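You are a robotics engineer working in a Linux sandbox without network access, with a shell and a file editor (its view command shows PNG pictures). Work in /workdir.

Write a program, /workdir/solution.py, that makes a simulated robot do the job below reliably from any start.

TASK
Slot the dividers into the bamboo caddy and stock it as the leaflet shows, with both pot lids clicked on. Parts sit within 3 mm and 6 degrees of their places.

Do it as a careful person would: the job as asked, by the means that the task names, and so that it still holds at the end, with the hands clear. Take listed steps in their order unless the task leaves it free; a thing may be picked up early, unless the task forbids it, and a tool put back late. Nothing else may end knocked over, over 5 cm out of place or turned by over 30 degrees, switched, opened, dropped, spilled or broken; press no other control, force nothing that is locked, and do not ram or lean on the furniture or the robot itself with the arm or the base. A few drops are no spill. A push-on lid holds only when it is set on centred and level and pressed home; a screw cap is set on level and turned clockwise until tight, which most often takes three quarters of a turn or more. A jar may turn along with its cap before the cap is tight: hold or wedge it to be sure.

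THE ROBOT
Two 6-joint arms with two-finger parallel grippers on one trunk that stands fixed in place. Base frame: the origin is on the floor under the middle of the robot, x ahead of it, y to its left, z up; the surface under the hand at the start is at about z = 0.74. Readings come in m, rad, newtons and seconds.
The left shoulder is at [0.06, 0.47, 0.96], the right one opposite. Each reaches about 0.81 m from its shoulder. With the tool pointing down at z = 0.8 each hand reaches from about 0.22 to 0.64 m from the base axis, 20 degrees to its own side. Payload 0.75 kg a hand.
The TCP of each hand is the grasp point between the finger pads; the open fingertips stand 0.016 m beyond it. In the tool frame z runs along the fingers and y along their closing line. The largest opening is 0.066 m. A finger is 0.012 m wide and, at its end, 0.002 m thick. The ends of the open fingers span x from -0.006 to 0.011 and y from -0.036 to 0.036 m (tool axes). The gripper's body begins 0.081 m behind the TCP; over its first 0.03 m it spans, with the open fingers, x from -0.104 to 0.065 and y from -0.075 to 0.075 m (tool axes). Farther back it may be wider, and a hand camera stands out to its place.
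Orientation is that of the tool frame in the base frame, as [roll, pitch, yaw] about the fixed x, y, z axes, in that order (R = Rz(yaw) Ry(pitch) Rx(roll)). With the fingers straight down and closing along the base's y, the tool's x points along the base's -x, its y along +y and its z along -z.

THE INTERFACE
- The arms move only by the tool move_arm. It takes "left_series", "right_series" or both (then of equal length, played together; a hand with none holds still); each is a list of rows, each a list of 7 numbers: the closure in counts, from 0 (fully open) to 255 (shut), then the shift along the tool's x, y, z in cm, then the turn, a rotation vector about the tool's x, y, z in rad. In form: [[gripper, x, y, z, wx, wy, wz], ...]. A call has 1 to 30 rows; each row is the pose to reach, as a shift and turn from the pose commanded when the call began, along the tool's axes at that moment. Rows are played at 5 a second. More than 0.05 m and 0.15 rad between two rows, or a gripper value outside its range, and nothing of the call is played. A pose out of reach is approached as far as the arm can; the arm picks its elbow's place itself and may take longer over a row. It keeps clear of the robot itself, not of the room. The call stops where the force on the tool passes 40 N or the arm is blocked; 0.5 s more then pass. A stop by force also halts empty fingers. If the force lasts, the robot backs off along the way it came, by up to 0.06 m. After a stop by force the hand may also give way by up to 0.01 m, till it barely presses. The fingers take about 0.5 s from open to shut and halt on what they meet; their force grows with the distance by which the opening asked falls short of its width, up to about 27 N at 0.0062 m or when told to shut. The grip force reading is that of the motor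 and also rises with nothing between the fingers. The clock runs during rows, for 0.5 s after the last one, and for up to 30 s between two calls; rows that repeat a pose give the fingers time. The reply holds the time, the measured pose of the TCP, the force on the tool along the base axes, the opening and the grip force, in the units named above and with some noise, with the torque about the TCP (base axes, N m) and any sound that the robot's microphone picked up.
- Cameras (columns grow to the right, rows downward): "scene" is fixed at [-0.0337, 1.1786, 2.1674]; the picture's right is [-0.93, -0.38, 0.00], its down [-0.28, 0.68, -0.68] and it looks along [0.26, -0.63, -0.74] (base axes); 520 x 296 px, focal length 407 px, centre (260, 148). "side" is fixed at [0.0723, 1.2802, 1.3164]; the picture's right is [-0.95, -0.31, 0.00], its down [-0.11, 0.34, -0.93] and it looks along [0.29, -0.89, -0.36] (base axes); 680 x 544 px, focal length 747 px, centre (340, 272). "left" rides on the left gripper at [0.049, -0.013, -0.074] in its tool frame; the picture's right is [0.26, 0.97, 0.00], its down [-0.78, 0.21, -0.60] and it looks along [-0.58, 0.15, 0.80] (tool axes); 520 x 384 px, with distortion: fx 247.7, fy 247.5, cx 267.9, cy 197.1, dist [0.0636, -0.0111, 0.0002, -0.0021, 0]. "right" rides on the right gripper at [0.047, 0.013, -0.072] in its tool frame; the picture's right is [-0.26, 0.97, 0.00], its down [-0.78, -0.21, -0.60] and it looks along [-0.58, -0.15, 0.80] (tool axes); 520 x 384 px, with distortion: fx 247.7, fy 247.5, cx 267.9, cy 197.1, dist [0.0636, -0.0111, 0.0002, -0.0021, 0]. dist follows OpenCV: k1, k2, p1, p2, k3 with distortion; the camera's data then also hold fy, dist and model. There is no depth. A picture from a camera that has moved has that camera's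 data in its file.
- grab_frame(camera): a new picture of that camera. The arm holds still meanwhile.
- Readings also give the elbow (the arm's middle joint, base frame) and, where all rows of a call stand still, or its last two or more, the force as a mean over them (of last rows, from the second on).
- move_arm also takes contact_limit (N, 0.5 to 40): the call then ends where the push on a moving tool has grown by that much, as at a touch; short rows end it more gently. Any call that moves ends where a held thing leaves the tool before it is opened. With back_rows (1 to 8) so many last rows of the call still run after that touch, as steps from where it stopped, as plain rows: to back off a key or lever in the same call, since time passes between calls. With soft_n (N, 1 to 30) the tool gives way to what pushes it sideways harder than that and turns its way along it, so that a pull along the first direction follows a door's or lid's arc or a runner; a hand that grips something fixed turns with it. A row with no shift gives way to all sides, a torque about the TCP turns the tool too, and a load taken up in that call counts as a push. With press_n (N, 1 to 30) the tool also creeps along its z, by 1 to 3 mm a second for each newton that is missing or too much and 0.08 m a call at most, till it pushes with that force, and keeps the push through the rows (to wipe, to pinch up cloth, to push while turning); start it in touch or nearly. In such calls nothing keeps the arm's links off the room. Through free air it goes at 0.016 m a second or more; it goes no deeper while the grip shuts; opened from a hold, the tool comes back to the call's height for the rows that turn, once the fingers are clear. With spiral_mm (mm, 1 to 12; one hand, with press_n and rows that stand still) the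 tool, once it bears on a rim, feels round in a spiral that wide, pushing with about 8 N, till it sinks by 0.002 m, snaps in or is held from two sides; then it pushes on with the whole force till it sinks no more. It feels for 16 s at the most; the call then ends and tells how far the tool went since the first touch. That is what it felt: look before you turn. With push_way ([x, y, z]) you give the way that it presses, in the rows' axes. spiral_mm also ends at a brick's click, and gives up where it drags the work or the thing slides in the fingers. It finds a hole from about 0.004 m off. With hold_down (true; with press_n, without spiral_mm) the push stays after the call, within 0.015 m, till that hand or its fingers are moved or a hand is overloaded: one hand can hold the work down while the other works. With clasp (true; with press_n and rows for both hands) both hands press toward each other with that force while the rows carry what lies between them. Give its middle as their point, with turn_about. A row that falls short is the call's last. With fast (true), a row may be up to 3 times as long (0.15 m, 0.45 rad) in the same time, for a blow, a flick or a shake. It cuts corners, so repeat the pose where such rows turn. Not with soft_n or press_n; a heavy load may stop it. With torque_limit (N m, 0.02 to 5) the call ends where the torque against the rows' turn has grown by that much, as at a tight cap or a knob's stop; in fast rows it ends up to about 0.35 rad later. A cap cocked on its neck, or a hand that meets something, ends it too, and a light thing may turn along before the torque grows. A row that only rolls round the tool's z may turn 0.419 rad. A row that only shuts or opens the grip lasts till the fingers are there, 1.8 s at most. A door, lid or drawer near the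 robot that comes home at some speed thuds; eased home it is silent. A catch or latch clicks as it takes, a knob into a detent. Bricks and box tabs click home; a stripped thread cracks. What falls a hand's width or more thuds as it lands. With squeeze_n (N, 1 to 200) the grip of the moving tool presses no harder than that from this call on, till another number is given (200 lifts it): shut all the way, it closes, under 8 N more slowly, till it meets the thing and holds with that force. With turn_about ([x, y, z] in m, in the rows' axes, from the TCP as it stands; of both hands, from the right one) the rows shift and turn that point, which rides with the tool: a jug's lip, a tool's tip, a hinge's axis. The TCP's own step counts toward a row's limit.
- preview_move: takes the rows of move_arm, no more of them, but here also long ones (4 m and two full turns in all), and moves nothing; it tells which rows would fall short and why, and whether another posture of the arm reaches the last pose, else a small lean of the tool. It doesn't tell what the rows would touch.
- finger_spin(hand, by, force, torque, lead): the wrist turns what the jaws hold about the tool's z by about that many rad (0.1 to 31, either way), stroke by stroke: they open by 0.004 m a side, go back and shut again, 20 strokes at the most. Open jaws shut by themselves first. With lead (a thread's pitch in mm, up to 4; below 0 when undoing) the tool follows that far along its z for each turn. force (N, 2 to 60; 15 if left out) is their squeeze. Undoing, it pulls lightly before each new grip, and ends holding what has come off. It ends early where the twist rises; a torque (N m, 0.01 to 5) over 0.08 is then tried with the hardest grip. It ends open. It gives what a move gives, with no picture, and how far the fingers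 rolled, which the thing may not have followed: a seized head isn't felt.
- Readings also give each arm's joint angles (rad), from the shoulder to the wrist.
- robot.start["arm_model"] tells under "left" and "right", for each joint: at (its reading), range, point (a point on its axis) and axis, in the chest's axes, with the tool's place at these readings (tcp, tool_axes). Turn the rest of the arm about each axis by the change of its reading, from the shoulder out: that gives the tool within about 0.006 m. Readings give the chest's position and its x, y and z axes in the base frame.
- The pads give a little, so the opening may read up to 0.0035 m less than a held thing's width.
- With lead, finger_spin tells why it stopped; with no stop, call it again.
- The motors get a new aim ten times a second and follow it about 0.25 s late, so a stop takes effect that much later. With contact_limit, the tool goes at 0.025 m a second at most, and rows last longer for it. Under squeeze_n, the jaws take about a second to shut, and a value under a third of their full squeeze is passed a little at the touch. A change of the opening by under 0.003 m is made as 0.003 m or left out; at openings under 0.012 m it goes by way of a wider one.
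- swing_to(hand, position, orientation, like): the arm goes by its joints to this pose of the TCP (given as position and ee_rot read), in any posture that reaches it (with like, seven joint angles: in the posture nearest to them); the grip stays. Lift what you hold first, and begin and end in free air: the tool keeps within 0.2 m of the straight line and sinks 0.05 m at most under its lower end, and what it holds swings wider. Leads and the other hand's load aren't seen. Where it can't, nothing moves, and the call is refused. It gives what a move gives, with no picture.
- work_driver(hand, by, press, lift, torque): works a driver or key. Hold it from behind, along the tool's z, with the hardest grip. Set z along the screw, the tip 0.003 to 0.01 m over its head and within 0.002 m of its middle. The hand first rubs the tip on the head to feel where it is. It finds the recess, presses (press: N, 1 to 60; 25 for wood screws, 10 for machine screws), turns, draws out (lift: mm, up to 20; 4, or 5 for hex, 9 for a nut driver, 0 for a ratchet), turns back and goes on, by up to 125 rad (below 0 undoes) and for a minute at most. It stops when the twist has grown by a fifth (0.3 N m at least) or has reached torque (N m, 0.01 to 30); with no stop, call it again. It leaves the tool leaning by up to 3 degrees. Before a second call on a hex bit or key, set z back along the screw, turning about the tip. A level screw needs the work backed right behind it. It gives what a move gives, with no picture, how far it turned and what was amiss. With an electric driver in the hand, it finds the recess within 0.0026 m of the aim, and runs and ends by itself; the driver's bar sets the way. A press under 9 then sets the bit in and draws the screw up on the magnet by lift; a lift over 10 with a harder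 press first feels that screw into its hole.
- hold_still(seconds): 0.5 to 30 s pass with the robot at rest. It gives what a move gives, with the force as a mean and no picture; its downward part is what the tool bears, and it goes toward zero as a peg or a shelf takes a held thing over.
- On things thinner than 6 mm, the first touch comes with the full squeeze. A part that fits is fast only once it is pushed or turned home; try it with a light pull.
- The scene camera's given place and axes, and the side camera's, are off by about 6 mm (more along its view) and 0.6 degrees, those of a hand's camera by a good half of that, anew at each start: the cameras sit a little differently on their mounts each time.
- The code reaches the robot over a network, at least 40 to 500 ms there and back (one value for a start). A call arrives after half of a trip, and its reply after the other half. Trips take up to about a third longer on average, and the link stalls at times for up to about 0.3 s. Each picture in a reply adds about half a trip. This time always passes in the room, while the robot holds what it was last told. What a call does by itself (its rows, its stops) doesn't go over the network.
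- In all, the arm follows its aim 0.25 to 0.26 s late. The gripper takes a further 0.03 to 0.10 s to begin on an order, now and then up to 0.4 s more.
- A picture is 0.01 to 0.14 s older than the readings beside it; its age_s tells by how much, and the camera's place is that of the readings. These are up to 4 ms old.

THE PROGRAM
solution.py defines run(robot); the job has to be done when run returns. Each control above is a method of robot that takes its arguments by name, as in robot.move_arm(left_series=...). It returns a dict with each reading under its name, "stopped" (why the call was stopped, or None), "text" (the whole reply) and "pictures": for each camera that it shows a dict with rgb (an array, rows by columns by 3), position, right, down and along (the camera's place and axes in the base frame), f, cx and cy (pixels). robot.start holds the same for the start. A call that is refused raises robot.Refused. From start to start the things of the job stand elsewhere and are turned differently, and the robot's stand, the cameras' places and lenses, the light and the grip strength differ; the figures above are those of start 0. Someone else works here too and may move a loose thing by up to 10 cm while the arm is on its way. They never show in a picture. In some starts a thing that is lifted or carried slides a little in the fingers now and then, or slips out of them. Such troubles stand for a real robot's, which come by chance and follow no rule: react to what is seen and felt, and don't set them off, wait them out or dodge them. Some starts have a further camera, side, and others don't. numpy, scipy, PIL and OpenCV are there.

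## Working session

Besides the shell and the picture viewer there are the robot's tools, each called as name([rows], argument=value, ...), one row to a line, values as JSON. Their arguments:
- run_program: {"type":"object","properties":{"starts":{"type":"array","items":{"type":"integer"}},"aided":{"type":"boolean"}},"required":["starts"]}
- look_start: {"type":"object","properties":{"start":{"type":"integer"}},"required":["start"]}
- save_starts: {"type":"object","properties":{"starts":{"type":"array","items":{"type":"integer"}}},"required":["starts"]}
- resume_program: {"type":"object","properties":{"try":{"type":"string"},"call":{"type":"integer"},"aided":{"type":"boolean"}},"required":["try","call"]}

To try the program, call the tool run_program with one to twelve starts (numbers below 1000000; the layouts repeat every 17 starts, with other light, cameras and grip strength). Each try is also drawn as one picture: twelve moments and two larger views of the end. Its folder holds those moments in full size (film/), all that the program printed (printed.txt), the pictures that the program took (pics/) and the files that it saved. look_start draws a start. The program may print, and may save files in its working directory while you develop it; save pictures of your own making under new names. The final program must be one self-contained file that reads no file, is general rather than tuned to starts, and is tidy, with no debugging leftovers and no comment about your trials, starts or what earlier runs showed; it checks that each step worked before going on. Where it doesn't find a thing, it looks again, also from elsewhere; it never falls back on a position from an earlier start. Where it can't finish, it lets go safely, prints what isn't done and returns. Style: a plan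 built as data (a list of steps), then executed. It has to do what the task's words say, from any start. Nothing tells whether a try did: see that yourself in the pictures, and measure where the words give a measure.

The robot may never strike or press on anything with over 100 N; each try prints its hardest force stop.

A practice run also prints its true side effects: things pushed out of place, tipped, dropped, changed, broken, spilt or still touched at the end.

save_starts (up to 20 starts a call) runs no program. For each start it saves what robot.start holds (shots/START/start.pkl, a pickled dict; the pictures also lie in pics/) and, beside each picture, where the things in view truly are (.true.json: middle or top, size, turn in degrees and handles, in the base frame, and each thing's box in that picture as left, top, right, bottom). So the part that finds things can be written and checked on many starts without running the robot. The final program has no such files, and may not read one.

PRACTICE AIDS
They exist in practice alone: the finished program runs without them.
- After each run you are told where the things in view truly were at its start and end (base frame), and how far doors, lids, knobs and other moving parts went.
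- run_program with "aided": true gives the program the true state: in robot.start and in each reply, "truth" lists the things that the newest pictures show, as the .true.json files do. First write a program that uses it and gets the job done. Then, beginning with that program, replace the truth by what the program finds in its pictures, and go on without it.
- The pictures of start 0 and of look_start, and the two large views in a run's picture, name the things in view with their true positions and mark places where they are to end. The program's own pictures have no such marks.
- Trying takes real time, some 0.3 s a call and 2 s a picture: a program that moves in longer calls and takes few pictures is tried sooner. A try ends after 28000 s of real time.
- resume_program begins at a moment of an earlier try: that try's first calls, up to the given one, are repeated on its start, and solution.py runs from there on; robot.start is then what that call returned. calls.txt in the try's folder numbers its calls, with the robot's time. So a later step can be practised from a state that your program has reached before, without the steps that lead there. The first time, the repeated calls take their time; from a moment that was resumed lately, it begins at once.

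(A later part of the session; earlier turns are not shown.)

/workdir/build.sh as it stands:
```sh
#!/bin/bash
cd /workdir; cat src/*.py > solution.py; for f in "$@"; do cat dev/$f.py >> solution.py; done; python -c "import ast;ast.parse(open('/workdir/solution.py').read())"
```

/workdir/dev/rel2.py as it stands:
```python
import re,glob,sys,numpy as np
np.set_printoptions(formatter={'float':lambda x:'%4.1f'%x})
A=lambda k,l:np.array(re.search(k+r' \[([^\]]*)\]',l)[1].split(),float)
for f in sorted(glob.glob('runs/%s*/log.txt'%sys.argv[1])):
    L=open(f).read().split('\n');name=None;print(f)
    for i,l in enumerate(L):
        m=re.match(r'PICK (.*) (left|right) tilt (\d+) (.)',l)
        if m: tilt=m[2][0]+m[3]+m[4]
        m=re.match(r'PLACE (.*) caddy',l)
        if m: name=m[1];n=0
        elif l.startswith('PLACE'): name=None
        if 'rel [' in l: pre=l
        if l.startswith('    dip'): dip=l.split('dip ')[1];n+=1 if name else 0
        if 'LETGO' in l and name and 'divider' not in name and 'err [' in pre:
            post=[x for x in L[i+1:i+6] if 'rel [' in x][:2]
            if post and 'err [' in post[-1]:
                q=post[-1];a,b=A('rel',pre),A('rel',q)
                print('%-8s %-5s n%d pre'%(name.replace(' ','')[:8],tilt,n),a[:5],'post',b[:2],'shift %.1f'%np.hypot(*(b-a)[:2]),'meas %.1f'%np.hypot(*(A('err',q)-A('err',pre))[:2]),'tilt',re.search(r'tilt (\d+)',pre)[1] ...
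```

```bash
cd /workdir && python dev/rel2.py 045 | cut -c1-170
```

```text
runs/045_start34011/log.txt
shampoo  l37v  n4 pre [-0.0  0.0  0.3 -0.1  0.1] post [ 0.7 -0.5] shift 0.9 meas 0.9 tilt 1 hand [-0.3  0.2] s 90 L64 5.5 > 4.3 [-10  10   6]
conditio l30v  n2 pre [-0.5 -0.1 -0.2  0.2 -0.1] post [-0.2 -1.2] shift 1.1 meas 0.3 tilt 0 hand [ 1.3 -0.8] s 80 L72 5.8 > 5.2 [-8  7  3]
showerge r30^  n3 pre [ 0.6  0.9 -0.4  0.1  0.1] post [ 0.5  0.6] shift 0.3 meas 1.1 tilt 1 hand [ 1.0 -0.5] s 80 L81 3.5 > 2.8 [-11 -15   3]
lotion   l0v   n4 pre [ 0.1 -0.1  0.8  0.2  0.1] post [ 0.1  0.1] shift 0.2 meas 0.4 tilt 0 hand [-0.6 -0.3] s 97 L98 6.0 > 4.5 [-5  5  5]
showerca r37v  n2 pre [ 0.2  0.3 18.3 -0.0  0.1] post [-0.7  1.0] shift 1.1 meas 0.1 tilt 0 hand [-0.6 -0.1] s 77 L106 3.6 > 2.5 [-4 -6  4]
bathcube l22v  n4 pre [-0.9 -0.7  9.0  0.1  0.2] post [-1.9 -0.6] shift 1.0 meas 0.9 tilt 0 hand [ 0.6 -0.1] s 96 L125 4.7 > 3.8 [ 3 -2  5]
swabpot  l37^  n4 pre [-0.9  0.4  0.3  0.2  0.4] post [-0.9  0.6] shift 0.2 meas 0.4 tilt 1 hand [ 0.6 -0.7] s 93 L135 4.1 > 2.8 [-1  2  4]
padpot   l12v  n3 pre [ 0.6 -0.3  1.3 -0.1 -0.3] post [ 1.9  5.6] shift 6.0 meas 3.9 tilt 4 hand [-0.7 -4.7] s 0 L144 4.4 > 2.3 [-7  5  4]
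swabpot  r22^  n2 pre [-0.4 -0.0  0.2 -0.3  0.3] post [-0.6 -0.2] shift 0.3 meas 0.4 tilt 0 hand [-0.1 -0.3] s 77 L159 3.6 > 2.5 [-4 -4  5]
padpot   l0v   n4 pre [-0.8  0.7 -0.2  0.2  0.3] post [-1.1  0.6] shift 0.3 meas 0.9 tilt 0 hand [-0.0 -0.0] s 76 L177 4.9 > 4.1 [-2  0  6]
shampoo  r12v  n1 pre [-0.1  0.9 -0.2 -0.0  0.2] post [-0.1  1.7] shift 0.8 meas 1.0 tilt 0 hand [ 0.0  0.4] s 65 L189 4.3 > 3.5 [1 0 4]
shampoo  r22v  n4 pre [-0.4  1.6  0.9  0.2 -0.1] post [-0.2  1.7] shift 0.2 meas 0.3 tilt 0 hand [ 0.0  0.7] s 62 L198 3.3 > 1.5 [3 3 5]
shampoo  r22v  n1 pre [-0.1  0.6 -0.6 -1.1  0.0] post [-1.5  2.0] shift 2.0 meas 1.4 tilt 1 hand [ 0.0 -0.7] s 66 L204 5.3 > 4.5 [-2 -2  3]
bathcube l22v  n2 pre [ 0.1 -0.5 -0.2 -0.3 -0.1] post [-0.4 -0.7] shift 0.5 meas 0.6 tilt 1 hand [-0.1 -0.0] s 43 L211 4.1 > 3.5 [-3  4  4]
shampoo  r22v  n3 pre [ 0.8 -0.4 -0.3 -0.2 -0.5] post [-0.4  0.4] shift 1.4 meas 0.3 tilt 1 hand [-0.0 -0.8] s 67 L225 4.2 > 3.6 [-5 -8  2]
shampoo  r12v  n2 pre [-0.0 -1.2 -0.2 -0.2 -0.2] post [-0.3 -0.9] shift 0.4 meas 0.3 tilt 0 hand [-0.0 -0.3] s 69 L232 4.3 > 3.5 [-4 -4  5]
shampoo  r12v  n2 pre [-0.6 -0.4 -0.6 -0.6 -0.1] post [-0.7  0.4] shift 0.8 meas 0.2 tilt 0 hand [ 0.0 -0.9] s 72 L239 3.9 > 3.1 [-13 -17   2]
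runs/045_start34012/log.txt
shampoo  l22^  n2 pre [-0.7  0.7 -1.1  0.3  0.0] post [-1.4  0.4] shift 0.8 meas 0.5 tilt 1 hand [ 0.6 -0.3] s 73 L75 4.1 > 4.0 [10 -9 10]
conditio r37v  n5 pre [ 2.8 -0.8  1.7  0.1 -0.5] post [ 2.8 -0.4] shift 0.4 meas 1.1 tilt 1 hand [-0.4 -0.7] s 96 L86 5.8 > 3.1 [1 2 4]
conditio l30^  n2 pre [ 0.6  0.4 -0.4 -0.0  0.2] post [ 0.4  0.2] shift 0.3 meas 0.6 tilt 0 hand [-0.0 -1.0] s 82 L93 5.5 > 4.7 [-5  4  4]
showerge r30v  n2 pre [ 0.2 -0.8 -0.3  0.1  0.2] post [-0.1 -0.6] shift 0.4 meas 0.9 tilt 1 hand [-0.2 -0.1] s 75 L101 5.1 > 4.3 [-13 -10   2]
lotion   r22v  n3 pre [-0.4  0.4 -0.6 -0.3  0.2] post [-0.3  1.2] shift 0.8 meas 0.5 tilt 0 hand [ 1.3  0.7] s 91 L110 5.1 > 4.8 [-10  -9   3]
showerca r30v  n2 pre [-1.0  0.2  0.8  0.2  0.3] post [-1.7  1.0] shift 1.1 meas 0.9 tilt 1 hand [-0.3 -1.5] s 74 L125 6.9 > 5.7 [-2 -4  4]
showerca r30^  n2 pre [-0.5  0.2 -0.2 -0.2 -0.1] post [-0.9  0.3] shift 0.4 meas 0.5 tilt 0 hand [-0.0  0.6] s 79 L132 4.4 > 3.5 [-5 -8  4]
bathcube r22^  n3 pre [-0.8 -0.2 -0.2  0.3  0.3] post [-1.0  0.7] shift 0.9 meas 0.9 tilt 1 hand [ 1.1 -0.2] s 0 L141 5.3 > 4.7 [2 3 5]
swabpot  l22v  n2 pre [-0.8  0.2  0.3  0.2  0.4] post [ 0.1 -0.2] shift 1.0 meas 0.6 tilt 0 hand [-0.3  0.4] s 88 L149 3.6 > 2.3 [-5  6  5]
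padpot   r12v  n2 pre [ 0.2  0.5  1.9 -0.0 -0.0] post [ 2.1 -0.6] shift 2.2 meas 1.4 tilt 2 hand [-2.8  1.6] s 51 L164 4.7 > 2.1 [-5 -4  4]
padpot   r12v  n1 pre [ 0.5  0.2  0.1 -0.0 -0.0] post [ 0.3  0.3] shift 0.2 meas 0.1 tilt 0 hand [-0.2  0.2] s 74 L188 4.8 > 3.9 [-11 -10   2]
shampoo  l22^  n1 pre [ 0.0 -0.6 -0.3  0.4 -0.2] post [ 0.7 -0.9] shift 0.8 meas 1.1 tilt 0 hand [-0.1  0.1] s 65 L200 4.6 > 3.8 [-11  10   3]
shampoo  l22^  n2 pre [ 0.2  0.8 -0.0  0.1 -0.3] post [ 0.9  0.4] shift 0.8 meas 0.0 tilt 1 hand [-0.0  0.0] s 74 L207 5.5 > 4.6 [-8  8  2]
shampoo  l22^  n2 pre [-0.1  0.1 -0.1 -0.1  0.1] post [ 0.5 -0.5] shift 0.8 meas 0.4 tilt 0 hand [ 0.0 -0.1] s 63 L214 4.2 > 3.4 [-8  9  3]
shampoo  l22^  n1 pre [ 0.0  0.1 -0.5 -0.2  0.1] post [ 0.6 -0.5] shift 0.8 meas 0.5 tilt 0 hand [-0.1  0.3] s 66 L226 3.1 > 2.7 [-4  5  4]
shampoo  l22^  n1 pre [ 0.1 -0.1  0.0  0.2  0.3] post [ 0.5 -0.6] shift 0.6 meas 0.4 tilt 0 hand [-0.3  0.5] s 65 L232 5.4 > 4.3 [-10  10   4]
shampoo  l22^  n1 pre [ 0.4 -0.5 -0.4  0.1 -0.1] post [ 0.4 -1.2] shift 0.7 meas 0.7 tilt 0 hand [-0.1  0.2] s 77 L238 3.4 > 2.8 [0 2 4]
```

```bash
cd /workdir && ./build.sh && cmp solution.py /tmp/solution_044.py && echo same && wc -l solution.py && cat dev/ev.py && tail -80 solution.py
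```

```text
same
2335 solution.py
import sys,numpy as np
# start: caddy x y yaw; 3 short x y; shampoo cond gel lotion swab pad capbox cube (x y each), box yaws
for l in sys.stdin:
    v=np.array(l.split(),float)
    if not len(v): continue
    c,yaw,S,P,B=v[1:3],np.radians(v[3]),v[4:10].reshape(3,2),v[10:26].reshape(8,2),v[26:28]
    W=np.array([(-76.5,25.5),(-25.5,25.5),(25.5,25.5),(76.5,25.5),(-76.5,-25.5),(76.5,-25.5),(-25.5,-25.5),(25.5,-25.5)])
    R=np.array([[np.cos(yaw),-np.sin(yaw)],[np.sin(yaw),np.cos(yaw)]])
    e=np.hypot(*((P-c)@R-W).T);s=(S-c)@R;s=s[np.argsort(s[:,0])]-[(-51,0),(0,0),(51,0)]
    print(int(v[0]),'div',np.hypot(*s.T).round(1),'items',e.round(1),'box yaw',(B-v[3]+45)%90-45)
        for needed in (self.robot.caddy, base):
            self.locate(needed)
        thing, target = self.part_for(step), world.place_on(base, step.seat)
        if not world.knows(thing):
            self.locate(thing)
        elif thing.carrier not in SIDES:
            self.fetch(thing, base, step.seat)
        elif thing is self.robot.pinched and not afresh:
            self.robot.hand_over(thing, target)
        else:
            turns = about(Z, turns_of(thing))
            costs, _ = release_cost(world, thing, target @ turns)
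            if afresh or not np.isfinite(costs.min()):
                self.put_aside(thing)
            else:
                Placing(self.robot, thing, base, step.seat @ turns[costs.argmin()]).run()

    def carry_out(self, step):
        """Work at a step till it is done; after some tries, a part that stands loosely in its place will do for now."""
        troubles = 0
        for tries in itertools.count():
            if self.done(step, step.within if tries < 3 else LOOSELY):
                return
            if tries == TRIES or troubles == TROUBLES:
                raise Trouble(f"the {step.part} could not be put in its place")
            try:
                self.advance(step, afresh=troubles % 3 == 2)
            except Trouble as trouble:
                troubles += 1
                self.robot.recover(trouble)

    def inspect(self):
        """Measure the stocked caddy anew, from several sides. Tells whether every step still holds."""
        world, caddy, stock = self.world, self.robot.caddy, self.robot.stock()
        for thing in [caddy] + stock:
            world.loosen(thing, NUDGED)
        spots, supports = place(world.pose(caddy), np.array([(x, 0, 0.06) for x in (-0.08, 0, 0.08)])), []
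        for side in SIDES:
            self.robot.park(OTHER[side])
            for swing in (-100, 0, 100):
                if arm := self.robot.face(side, spots, 0.18, swing * DEG, 25 * DEG):
                    supports.append(self.robot.look(arm, caddy))
        for thing in stock:
            if max(support.get(thing, 0) for support in supports) < SEEN:
                world.lose(thing)
                self.locate(thing)
        return all(self.done(step, step.within) for step in PLAN)

    def leave(self):
        """Put down whatever is still held, and take the hands clear."""
        robot = self.robot
        for arm, put_down in itertools.product(robot.arms.values(), (self.put_aside, robot.lay_back)):
            if thing := robot.held(arm):
                try:
                    put_down(thing)
                except Trouble as trouble:
                    robot.recover(trouble)
        for side, arm in robot.arms.items():
            try:
                if robot.held(arm):
                    arm.set_fingers(FULL_OPENING)
                robot.persist(robot.park, side)
            except Trouble as trouble:
                print(f"The {side} hand stays where it is, as {trouble}.")


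def run(robot):
    job = Job(Robot(robot))
    try:
        job.robot.persist(job.robot.survey)
        for _ in range(ROUNDS):
            for step in PLAN:
                job.carry_out(step)
            if job.robot.persist(job.inspect):
                break
    except Exception as trouble:  # whatever it is, the hands still have to let go and get clear
        print(f"Stopping, as {trouble}.")
    job.leave()
    undone = [f"{step.part} on the {step.base}" for step in dict.fromkeys(PLAN) if not job.done(step, TOLERANCE)]
    print("Not done: " + ", ".join(undone) if undone else "The caddy is stocked and both lids are clicked on.")
```

run_program(starts=[34001,34002,34003,34004,34006,34007,34008])

```text
start 34001: the program ran to its end; ended at 1621 s after 841 calls; force stops 0; side effects: none; picture: runs/046_start34001/film.png
truly, at the start (base frame, m): bamboo caddy middle [0.458, 0.058, 0.762], turned -91.0 degrees; long divider middle [0.304, -0.049, 0.764], turned -101.0 degrees; short divider middle [0.277, 0.262, 0.764], turned -97.0 degrees; short divider middle [0.317, 0.257, 0.764], turned -97.0 degrees; short divider middle [0.356, 0.253, 0.764], turned -97.0 degrees; mini shampoo middle [0.329, -0.314, 0.785], turned -31.0 degrees; mini conditioner middle [0.416, -0.132, 0.785], turned -26.0 degrees; mini shower gel middle [0.438, -0.224, 0.785], turned -50.0 degrees; mini lotion middle [0.473, -0.3, 0.785], turned -109.0 degrees; swab pot middle [0.57, 0.277, 0.769], turned 96.0 degrees; cotton pad pot middle [0.608, 0.074, 0.769], turned -112.0 degrees; shower cap box middle [0.308, -0.207, 0.77], turned -60.0 degrees; bath cube box middle [0.496, -0.161, 0.77], turned 176.0 degrees; pot lid middle [0.513, 0.498, 0.754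], turned -77.0 degrees; pot lid middle [0.443, 0.413, 0.754], turned 130.0 degrees; slotted rest middle [0.317, 0.257, 0.748], turned -97.0 degrees
truly, at the end (base frame, m): bamboo caddy middle [0.461, 0.055, 0.762], turned -90.0 degrees; long divider middle [0.462, 0.055, 0.766], turned -90.0 degrees; short divider middle [0.463, 0.004, 0.766], turned -180.0 degrees; short divider middle [0.462, 0.054, 0.766], turned -180.0 degrees; short divider middle [0.462, 0.105, 0.766], turned -180.0 degrees; mini shampoo middle [0.488, 0.13, 0.793], turned -31.0 degrees; mini conditioner middle [0.488, 0.08, 0.793], turned 19.0 degrees; mini shower gel middle [0.488, 0.029, 0.793], turned -5.0 degrees; mini lotion middle [0.488, -0.02, 0.793], turned -50.0 degrees; swab pot middle [0.437, 0.132, 0.777], turned 65.0 degrees; cotton pad pot middle [0.436, -0.021, 0.777], turned -144.0 degrees; shower cap box middle [0.437, 0.079, 0.778], turned 1.0 degrees; bath cube box middle [0.436, 0.029, 0.778], turned -180.0 degrees; pot lid middle [0.436, -0.021, 0.813], turned -92.0 degrees; pot lid middle [0.437, 0.132, 0.813], turned 118.0 degrees; slotted rest middle [0.316, 0.258, 0.748], turned -96.0 degrees
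The caddy is stocked and both lids are clicked on.

start 34002: the program ran to its end; ended at 1716 s after 902 calls; force stops 0; side effects: none; picture: runs/046_start34002/film.png
truly, at the start (base frame, m): bamboo caddy middle [0.327, -0.036, 0.762], turned 90.0 degrees; long divider middle [0.213, -0.028, 0.764], turned -86.0 degrees; short divider middle [0.239, 0.172, 0.764], turned -106.0 degrees; short divider middle [0.278, 0.161, 0.764], turned -106.0 degrees; short divider middle [0.316, 0.15, 0.764], turned -106.0 degrees; mini shampoo middle [0.206, -0.173, 0.785], turned -157.0 degrees; mini conditioner middle [0.479, -0.235, 0.785], turned -17.0 degrees; mini shower gel middle [0.328, -0.426, 0.785], turned -161.0 degrees; mini lotion middle [0.28, -0.236, 0.785], turned -170.0 degrees; swab pot middle [0.506, 0.373, 0.769], turned 62.0 degrees; cotton pad pot middle [0.332, 0.411, 0.769], turned 93.0 degrees; shower cap box middle [0.506, -0.104, 0.77], turned 121.0 degrees; bath cube box middle [0.353, -0.205, 0.77], turned 30.0 degrees; pot lid middle [0.414, 0.21, 0.754], turned -16.0 degrees; pot lid middle [0.509, 0.092, 0.754], turned -112.0 degrees; slotted rest middle [0.213, -0.028, 0.748], turned -86.0 degrees
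truly, at the end (base frame, m): bamboo caddy middle [0.329, -0.035, 0.762], turned 91.0 degrees; long divider middle [0.329, -0.035, 0.766], turned -89.0 degrees; short divider middle [0.328, 0.016, 0.766], turned -179.0 degrees; short divider middle [0.329, -0.035, 0.766], turned -179.0 degrees; short divider middle [0.329, -0.086, 0.766], turned -179.0 degrees; mini shampoo middle [0.303, -0.112, 0.793], turned 172.0 degrees; mini conditioner middle [0.303, -0.061, 0.793], turned 14.0 degrees; mini shower gel middle [0.303, -0.009, 0.793], turned -100.0 degrees; mini lotion middle [0.302, 0.04, 0.793], turned 161.0 degrees; swab pot middle [0.354, -0.111, 0.777], turned 108.0 degrees; cotton pad pot middle [0.353, 0.042, 0.777], turned 62.0 degrees; shower cap box middle [0.355, -0.059, 0.778], turned 91.0 degrees; bath cube box middle [0.353, -0.009, 0.778], turned 1.0 degrees; pot lid middle [0.353, 0.042, 0.813], turned -65.0 degrees; pot lid middle [0.354, -0.111, 0.813], turned -122.0 degrees
Trying again, as the bath cube box isn't where it was.
The caddy is stocked and both lids are clicked on.

start 34003: the program ran to its end; ended at 1810 s after 812 calls; force stops 0; side effects: none; picture: runs/046_start34003/film.png
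truly, at the start (base frame, m): bamboo caddy middle [0.528, -0.021, 0.762], turned 81.0 degrees; long divider middle [0.314, 0.016, 0.764], turned -84.0 degrees; short divider middle [0.311, 0.238, 0.764], turned -83.0 degrees; short divider middle [0.35, 0.243, 0.764], turned -83.0 degrees; short divider middle [0.39, 0.247, 0.764], turned -83.0 degrees; mini shampoo middle [0.389, -0.202, 0.785], turned -69.0 degrees; mini conditioner middle [0.326, -0.346, 0.785], turned 145.0 degrees; mini shower gel middle [0.569, -0.222, 0.785], turned 31.0 degrees; mini lotion middle [0.451, -0.294, 0.785], turned 92.0 degrees; swab pot middle [0.487, 0.37, 0.769], turned 171.0 degrees; cotton pad pot middle [0.557, 0.192, 0.769], turned 146.0 degrees; shower cap box middle [0.369, -0.101, 0.77], turned -147.0 degrees; bath cube box middle [0.477, -0.208, 0.77], turned -46.0 degrees; pot lid middle [0.395, 0.042, 0.754], turned 18.0 degrees; pot lid middle [0.636, 0.292, 0.754], turned 52.0 degrees; slotted rest middle [0.35, 0.243, 0.748], turned -83.0 degrees
truly, at the end (base frame, m): bamboo caddy middle [0.533, -0.028, 0.762], turned 81.0 degrees; long divider middle [0.532, -0.028, 0.766], turned -99.0 degrees; short divider middle [0.54, 0.022, 0.766], turned 171.0 degrees; short divider middle [0.532, -0.028, 0.766], turned 171.0 degrees; short divider middle [0.524, -0.078, 0.766], turned 171.0 degrees; mini shampoo middle [0.496, -0.099, 0.793], turned -93.0 degrees; mini conditioner middle [0.503, -0.048, 0.793], turned 136.0 degrees; mini shower gel middle [0.511, 0.001, 0.793], turned 37.0 degrees; mini lotion middle [0.518, 0.052, 0.793], turned 98.0 degrees; swab pot middle [0.545, -0.107, 0.777], turned 161.0 degrees; cotton pad pot middle [0.57, 0.043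, 0.777], turned 91.0 degrees; shower cap box middle [0.553, -0.057, 0.778], turned 171.0 degrees; bath cube box middle [0.561, -0.007, 0.778], turned -99.0 degrees; pot lid middle [0.545, -0.107, 0.813], turned 10.0 degrees; pot lid middle [0.57, 0.043, 0.813], turned -22.0 degrees; slotted rest middle [0.35, 0.243, 0.748], turned -84.0 degrees
The caddy is stocked and both lids are clicked on.

start 34004: the program ran to its end; ended at 2110 s after 1051 calls; force stops 0; side effects: none; picture: runs/046_start34004/film.png
truly, at the start (base frame, m): bamboo caddy middle [0.518, 0.005, 0.762], turned 109.0 degrees; long divider middle [0.367, -0.01, 0.764], turned -75.0 degrees; short divider middle [0.359, 0.216, 0.764], turned -72.0 degrees; short divider middle [0.397, 0.228, 0.764], turned -72.0 degrees; short divider middle [0.435, 0.241, 0.764], turned -72.0 degrees; mini shampoo middle [0.677, 0.065, 0.785], turned -175.0 degrees; mini conditioner middle [0.506, -0.291, 0.785], turned -53.0 degrees; mini shower gel middle [0.654, -0.094, 0.785], turned 13.0 degrees; mini lotion middle [0.64, -0.373, 0.785], turned 110.0 degrees; swab pot middle [0.632, 0.188, 0.769], turned 96.0 degrees; cotton pad pot middle [0.549, 0.234, 0.769], turned -116.0 degrees; shower cap box middle [0.378, -0.435, 0.77], turned 72.0 degrees; bath cube box middle [0.428, -0.19, 0.77], turned -12.0 degrees; pot lid middle [0.72, 0.281, 0.754], turned -166.0 degrees; pot lid middle [0.574, 0.302, 0.754], turned 79.0 degrees; slotted rest middle [0.367, -0.01, 0.748], turned -75.0 degrees
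truly, at the end (base frame, m): bamboo caddy middle [0.523, 0.002, 0.762], turned 110.0 degrees; long divider middle [0.522, 0.003, 0.766], turned -70.0 degrees; short divider middle [0.505, 0.051, 0.766], turned -160.0 degrees; short divider middle [0.522, 0.003, 0.766], turned -160.0 degrees; short divider middle [0.539, -0.046, 0.766], turned -160.0 degrees; mini shampoo middle [0.526, -0.079, 0.793], turned 174.0 degrees; mini conditioner middle [0.506, -0.03, 0.793], turned -18.0 degrees; mini shower gel middle [0.489, 0.017, 0.793], turned 4.0 degrees; mini lotion middle [0.471, 0.065, 0.793], turned 172.0 degrees; swab pot middle [0.573, -0.062, 0.777], turned 84.0 degrees; cotton pad pot middle [0.52, 0.082, 0.777], turned -125.0 degrees; shower cap box middle [0.554, -0.013, 0.778], turned -160.0 degrees; bath cube box middle [0.537, 0.035, 0.778], turned 19.0 degrees; pot lid middle [0.52, 0.082, 0.813], turned 154.0 degrees; pot lid middle [0.573, -0.062, 0.813], turned 35.0 degrees; slotted rest middle [0.396, 0.229, 0.748], turned -72.0 degrees
Trying again, as the left arm was stopped: stopped in row 5 (left hand): the held thing left the tool; the commanded pose is now the measured one.
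Trying again, as the left arm was stopped: stopped in row 7 (left hand): the held thing left the tool; the commanded pose is now the measured one.
The caddy is stocked and both lids are clicked on.

start 34006: the program ran to its end; ended at 1593 s after 850 calls; force stops 0; side effects: none; picture: runs/046_start34006/film.png
truly, at the start (base frame, m): bamboo caddy middle [0.384, -0.047, 0.762], turned -78.0 degrees; long divider middle [0.228, 0.042, 0.764], turned -102.0 degrees; short divider middle [0.273, 0.249, 0.764], turned -86.0 degrees; short divider middle [0.313, 0.252, 0.764], turned -86.0 degrees; short divider middle [0.353, 0.254, 0.764], turned -86.0 degrees; mini shampoo middle [0.585, -0.212, 0.785], turned 41.0 degrees; mini conditioner middle [0.519, -0.111, 0.785], turned 36.0 degrees; mini shower gel middle [0.442, -0.434, 0.785], turned -176.0 degrees; mini lotion middle [0.571, -0.028, 0.785], turned 147.0 degrees; swab pot middle [0.36, 0.117, 0.769], turned 4.0 degrees; cotton pad pot middle [0.523, 0.044, 0.769], turned 121.0 degrees; shower cap box middle [0.399, -0.248, 0.77], turned 123.0 degrees; bath cube box middle [0.302, -0.291, 0.77], turned -161.0 degrees; pot lid middle [0.364, 0.364, 0.754], turned -104.0 degrees; pot lid middle [0.482, 0.255, 0.754], turned -145.0 degrees; slotted rest middle [0.313, 0.252, 0.748], turned -86.0 degrees
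truly, at the end (base frame, m): bamboo caddy middle [0.384, -0.044, 0.762], turned -78.0 degrees; long divider middle [0.385, -0.044, 0.766], turned -78.0 degrees; short divider middle [0.395, -0.094, 0.766], turned -168.0 degrees; short divider middle [0.385, -0.044, 0.766], turned -168.0 degrees; short divider middle [0.374, 0.006, 0.766], turned -168.0 degrees; mini shampoo middle [0.395, 0.036, 0.793], turned 83.0 degrees; mini conditioner middle [0.404, -0.014, 0.793], turned 48.0 degrees; mini shower gel middle [0.415, -0.063, 0.793], turned -104.0 degrees; mini lotion middle [0.426, -0.113, 0.793], turned -171.0 degrees; swab pot middle [0.344, 0.026, 0.777], turned -12.0 degrees; cotton pad pot middle [0.376, -0.124, 0.777], turned 148.0 degrees; shower cap box middle [0.355, -0.024, 0.778], turned 102.0 degrees; bath cube box middle [0.366, -0.074, 0.778], turned -168.0 degrees; pot lid middle [0.376, -0.124, 0.813], turned -121.0 degrees; pot lid middle [0.344, 0.026, 0.813], turned -145.0 degrees; slotted rest middle [0.316, 0.252, 0.748], turned -86.0 degrees
Trying again, as the swab pot isn't where it was.
The caddy is stocked and both lids are clicked on.

start 34007: the program ran to its end; ended at 1883 s after 878 calls; force stops 0; side effects: none; picture: runs/046_start34007/film.png
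truly, at the start (base frame, m): bamboo caddy middle [0.471, -0.005, 0.762], turned 170.0 degrees; long divider middle [0.284, -0.107, 0.764], turned -95.0 degrees; short divider middle [0.309, 0.203, 0.764], turned -123.0 degrees; short divider middle [0.342, 0.181, 0.764], turned -123.0 degrees; short divider middle [0.376, 0.16, 0.764], turned -123.0 degrees; mini shampoo middle [0.489, -0.237, 0.785], turned 46.0 degrees; mini conditioner middle [0.582, -0.414, 0.785], turned -151.0 degrees; mini shower gel middle [0.407, -0.203, 0.785], turned -14.0 degrees; mini lotion middle [0.364, -0.505, 0.785], turned -160.0 degrees; swab pot middle [0.364, 0.37, 0.769], turned -128.0 degrees; cotton pad pot middle [0.55, 0.156, 0.769], turned -173.0 degrees; shower cap box middle [0.411, -0.407, 0.77], turned -21.0 degrees; bath cube box middle [0.491, -0.137, 0.77], turned 26.0 degrees; pot lid middle [0.637, 0.201, 0.754], turned 82.0 degrees; pot lid middle [0.61, 0.336, 0.754], turned -155.0 degrees; slotted rest middle [0.342, 0.181, 0.748], turned -123.0 degrees
truly, at the end (base frame, m): bamboo caddy middle [0.477, -0.014, 0.762], turned 171.0 degrees; long divider middle [0.477, -0.015, 0.766], turned -9.0 degrees; short divider middle [0.426, -0.006, 0.766], turned -99.0 degrees; short divider middle [0.476, -0.014, 0.766], turned -99.0 degrees; short divider middle [0.527, -0.022, 0.766], turned -99.0 degrees; mini shampoo middle [0.548, -0.05, 0.793], turned 82.0 degrees; mini conditioner middle [0.498, -0.043, 0.793], turned -100.0 degrees; mini shower gel middle [0.447, -0.035, 0.793], turned 7.0 degrees; mini lotion middle [0.397, -0.027, 0.793], turned -64.0 degrees; swab pot middle [0.556, -0.002, 0.777], turned -122.0 degrees; cotton pad pot middle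 [0.404, 0.021, 0.777], turned 164.0 degrees; shower cap box middle [0.505, 0.005, 0.778], turned -9.0 degrees; bath cube box middle [0.456, 0.014, 0.778], turned -9.0 degrees; pot lid middle [0.556, -0.002, 0.813], turned 85.0 degrees; pot lid middle [0.404, 0.021, 0.813], turned 137.0 degrees; slotted rest middle [0.34, 0.182, 0.748], turned -122.0 degrees
The caddy is stocked and both lids are clicked on.

start 34008: the program ran to its end; ended at 1840 s after 821 calls; force stops 0; side effects: none; picture: runs/046_start34008/film.png
truly, at the start (base frame, m): bamboo caddy middle [0.469, 0.159, 0.762], turned 12.0 degrees; long divider middle [0.23, 0.034, 0.764], turned -84.0 degrees; short divider middle [0.289, 0.305, 0.764], turned -66.0 degrees; short divider middle [0.325, 0.321, 0.764], turned -66.0 degrees; short divider middle [0.362, 0.337, 0.764], turned -66.0 degrees; mini shampoo middle [0.234, -0.222, 0.785], turned -177.0 degrees; mini conditioner middle [0.478, -0.185, 0.785], turned -122.0 degrees; mini shower gel middle [0.362, -0.238, 0.785], turned -12.0 degrees; mini lotion middle [0.408, -0.027, 0.785], turned 8.0 degrees; swab pot middle [0.571, 0.417, 0.769], turned -167.0 degrees; cotton pad pot middle [0.479, 0.552, 0.769], turned -118.0 degrees; shower cap box middle [0.356, -0.094, 0.77], turned 11.0 degrees; bath cube box middle [0.304, 0.011, 0.77], turned 161.0 degrees; pot lid middle [0.259, 0.431, 0.754], turned 115.0 degrees; pot lid middle [0.511, 0.347, 0.754], turned -111.0 degrees; slotted rest middle [0.325, 0.321, 0.748], turned -66.0 degrees
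truly, at the end (base frame, m): bamboo caddy middle [0.47, 0.158, 0.762], turned 12.0 degrees; long divider middle [0.47, 0.158, 0.766], turned 12.0 degrees; short divider middle [0.52, 0.169, 0.766], turned -78.0 degrees; short divider middle [0.421, 0.148, 0.766], turned -78.0 degrees; short divider middle [0.47, 0.159, 0.766], turned -78.0 degrees; mini shampoo middle [0.39, 0.168, 0.793], turned -106.0 degrees; mini conditioner middle [0.441, 0.178, 0.793], turned -36.0 degrees; mini shower gel middle [0.49, 0.189, 0.793], turned 90.0 degrees; mini lotion middle [0.54, 0.199, 0.793], turned 65.0 degrees; swab pot middle [0.399, 0.118, 0.777], turned 159.0 degrees; cotton pad pot middle [0.55, 0.15, 0.777], turned -161.0 degrees; shower cap box middle [0.449, 0.128, 0.778], turned 11.0 degrees; bath cube box middle [0.499, 0.139, 0.778], turned -169.0 degrees; pot lid middle [0.55, 0.15, 0.813], turned 139.0 degrees; pot lid middle [0.399, 0.118, 0.813], turned -160.0 degrees; slotted rest middle [0.326, 0.321, 0.748], turned -66.0 degrees
The caddy is stocked and both lids are clicked on.
```

```bash
cd /workdir && python dev/ev.py <<EOF
34001 461 55 -90 463 4 462 54 462 105 488 130 488 80 488 29 488 -20 437 132 436 -21 437 79 436 29 1 -180
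34002 329 -35 91 328 16 329 -35 329 -86 303 -112 303 -61 303 -9 302 40 354 -111 353 42 355 -59 353 -9 91 1
34003 533 -28 81 540 22 532 -28 524 -78 496 -99 503 -48 511 1 518 52 545 -107 570 43 553 -57 561 -7 171 -99
34004 523 2 110 505 51 522 3 539 -46 526 -79 506 -30 489 17 471 65 573 -62 520 82 554 -13 537 35 -160 19
34006 384 -44 -78 395 -94 385 -44 374 6 395 36 404 -14 415 -63 426 -113 344 26 376 -124 355 -24 366 -74 102 -168
34007 477 -14 171 426 -6 476 -14 527 -22 548 -50 498 -43 447 -35 397 -27 556 -2 404 21 505 5 456 14 -9 -9
34008 470 158 12 520 169 421 148 470 159 390 168 441 178 490 189 540 199 399 118 550 150 449 128 499 139 11 -169
EOF
```

```text
34001 div [1.4 1.4 2. ] items [2.1 1.6 1.6 2.1 1.6 0.7 2.1 0.7] box yaw [1. 0.]
34002 div [0.9 0.  0.1] items [1.8 1.  1.  1.1 1.8 0.2 1.1 1.1] box yaw [0. 0.]
34003 div [1.1 1.  1. ] items [0.6 1.5 0.8 1.8 1.3 0.6 1.2 1.2] box yaw [0. 0.]
34004 div [1.4 1.4 1.2] items [0.9 1.9 1.3 1.9 0.8 1.  1.7 1.3] box yaw [ 0. -1.]
34006 div [0.6 1.  0.4] items [2.  0.4 1.  1.3 1.  1.  1.3 1.7] box yaw [0. 0.]
34007 div [0.4 1.  0.6] items [1.3 0.3 0.8 0.5 1.3 2.6 2.5 1.2] box yaw [0. 0.]
34008 div [1.1 1.  0.4] items [1.  1.3 0.8 0.5 1.7 1.  1.4 1.4] box yaw [-1. -1.]
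```

View /workdir/runs/046_start34004/film.png

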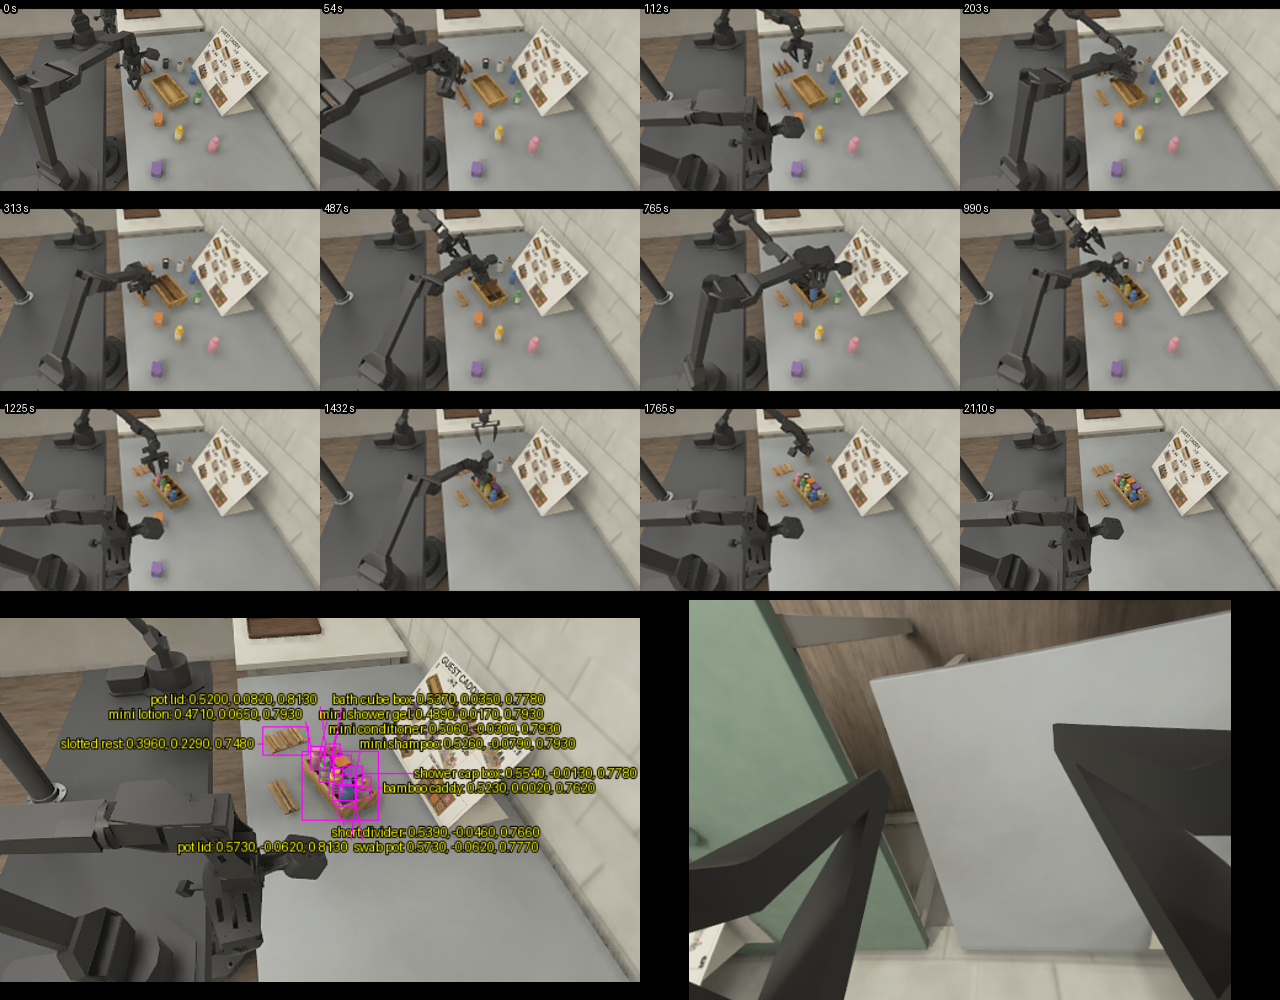

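```bash
cd /workdir && cmp solution.py /tmp/solution_044.py && python -m py_compile solution.py && echo ok; grep -nE "^(import|from) " solution.py; grep -nE "open\(|pickle|np\.load|imread|imwrite|truth|\.save" solution.py; grep -n "print(" solution.py; cat runs/04[46]_start340*/printed.txt | sort | uniq -c
```

```text
ok
7:import contextlib
8:import copy
9:import functools
10:import itertools
11:from dataclasses import dataclass, field
13:import cv2
14:import numpy as np
15:from scipy.linalg import block_diag
16:from scipy.ndimage import gaussian_filter, gaussian_filter1d, map_coordinates, white_tophat
17:from scipy.spatial import ConvexHull
18:from scipy.spatial.transform import Rotation
1980:        print(f"Trying again, as {trouble}.")
2319:                print(f"The {side} hand stays where it is, as {trouble}.")
2332:        print(f"Stopping, as {trouble}.")
2335:    print("Not done: " + ", ".join(undone) if undone else "The caddy is stocked and both lids are clicked on.")
     17 The caddy is stocked and both lids are clicked on.
      2 Trying again, as the bath cube box isn't where it was.
      1 Trying again, as the fingers missed the shampoo.
      1 Trying again, as the left arm was stopped: stopped in row 5 (left hand): the held thing left the tool; the commanded pose is now the measured one.
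      2 Trying again, as the left arm was stopped: stopped in row 7 (left hand): the held thing left the tool; the commanded pose is now the measured one.
      1 Trying again, as the lid 1 isn't where it was.
      2 Trying again, as the right arm was stopped: stopped in row 6 (right hand): the held thing left the tool; the commanded pose is now the measured one.
      1 Trying again, as the short divider 1 doesn't go in.
      1 Trying again, as the shower cap box isn't where it was.
      1 Trying again, as the swab pot isn't where it was.
```

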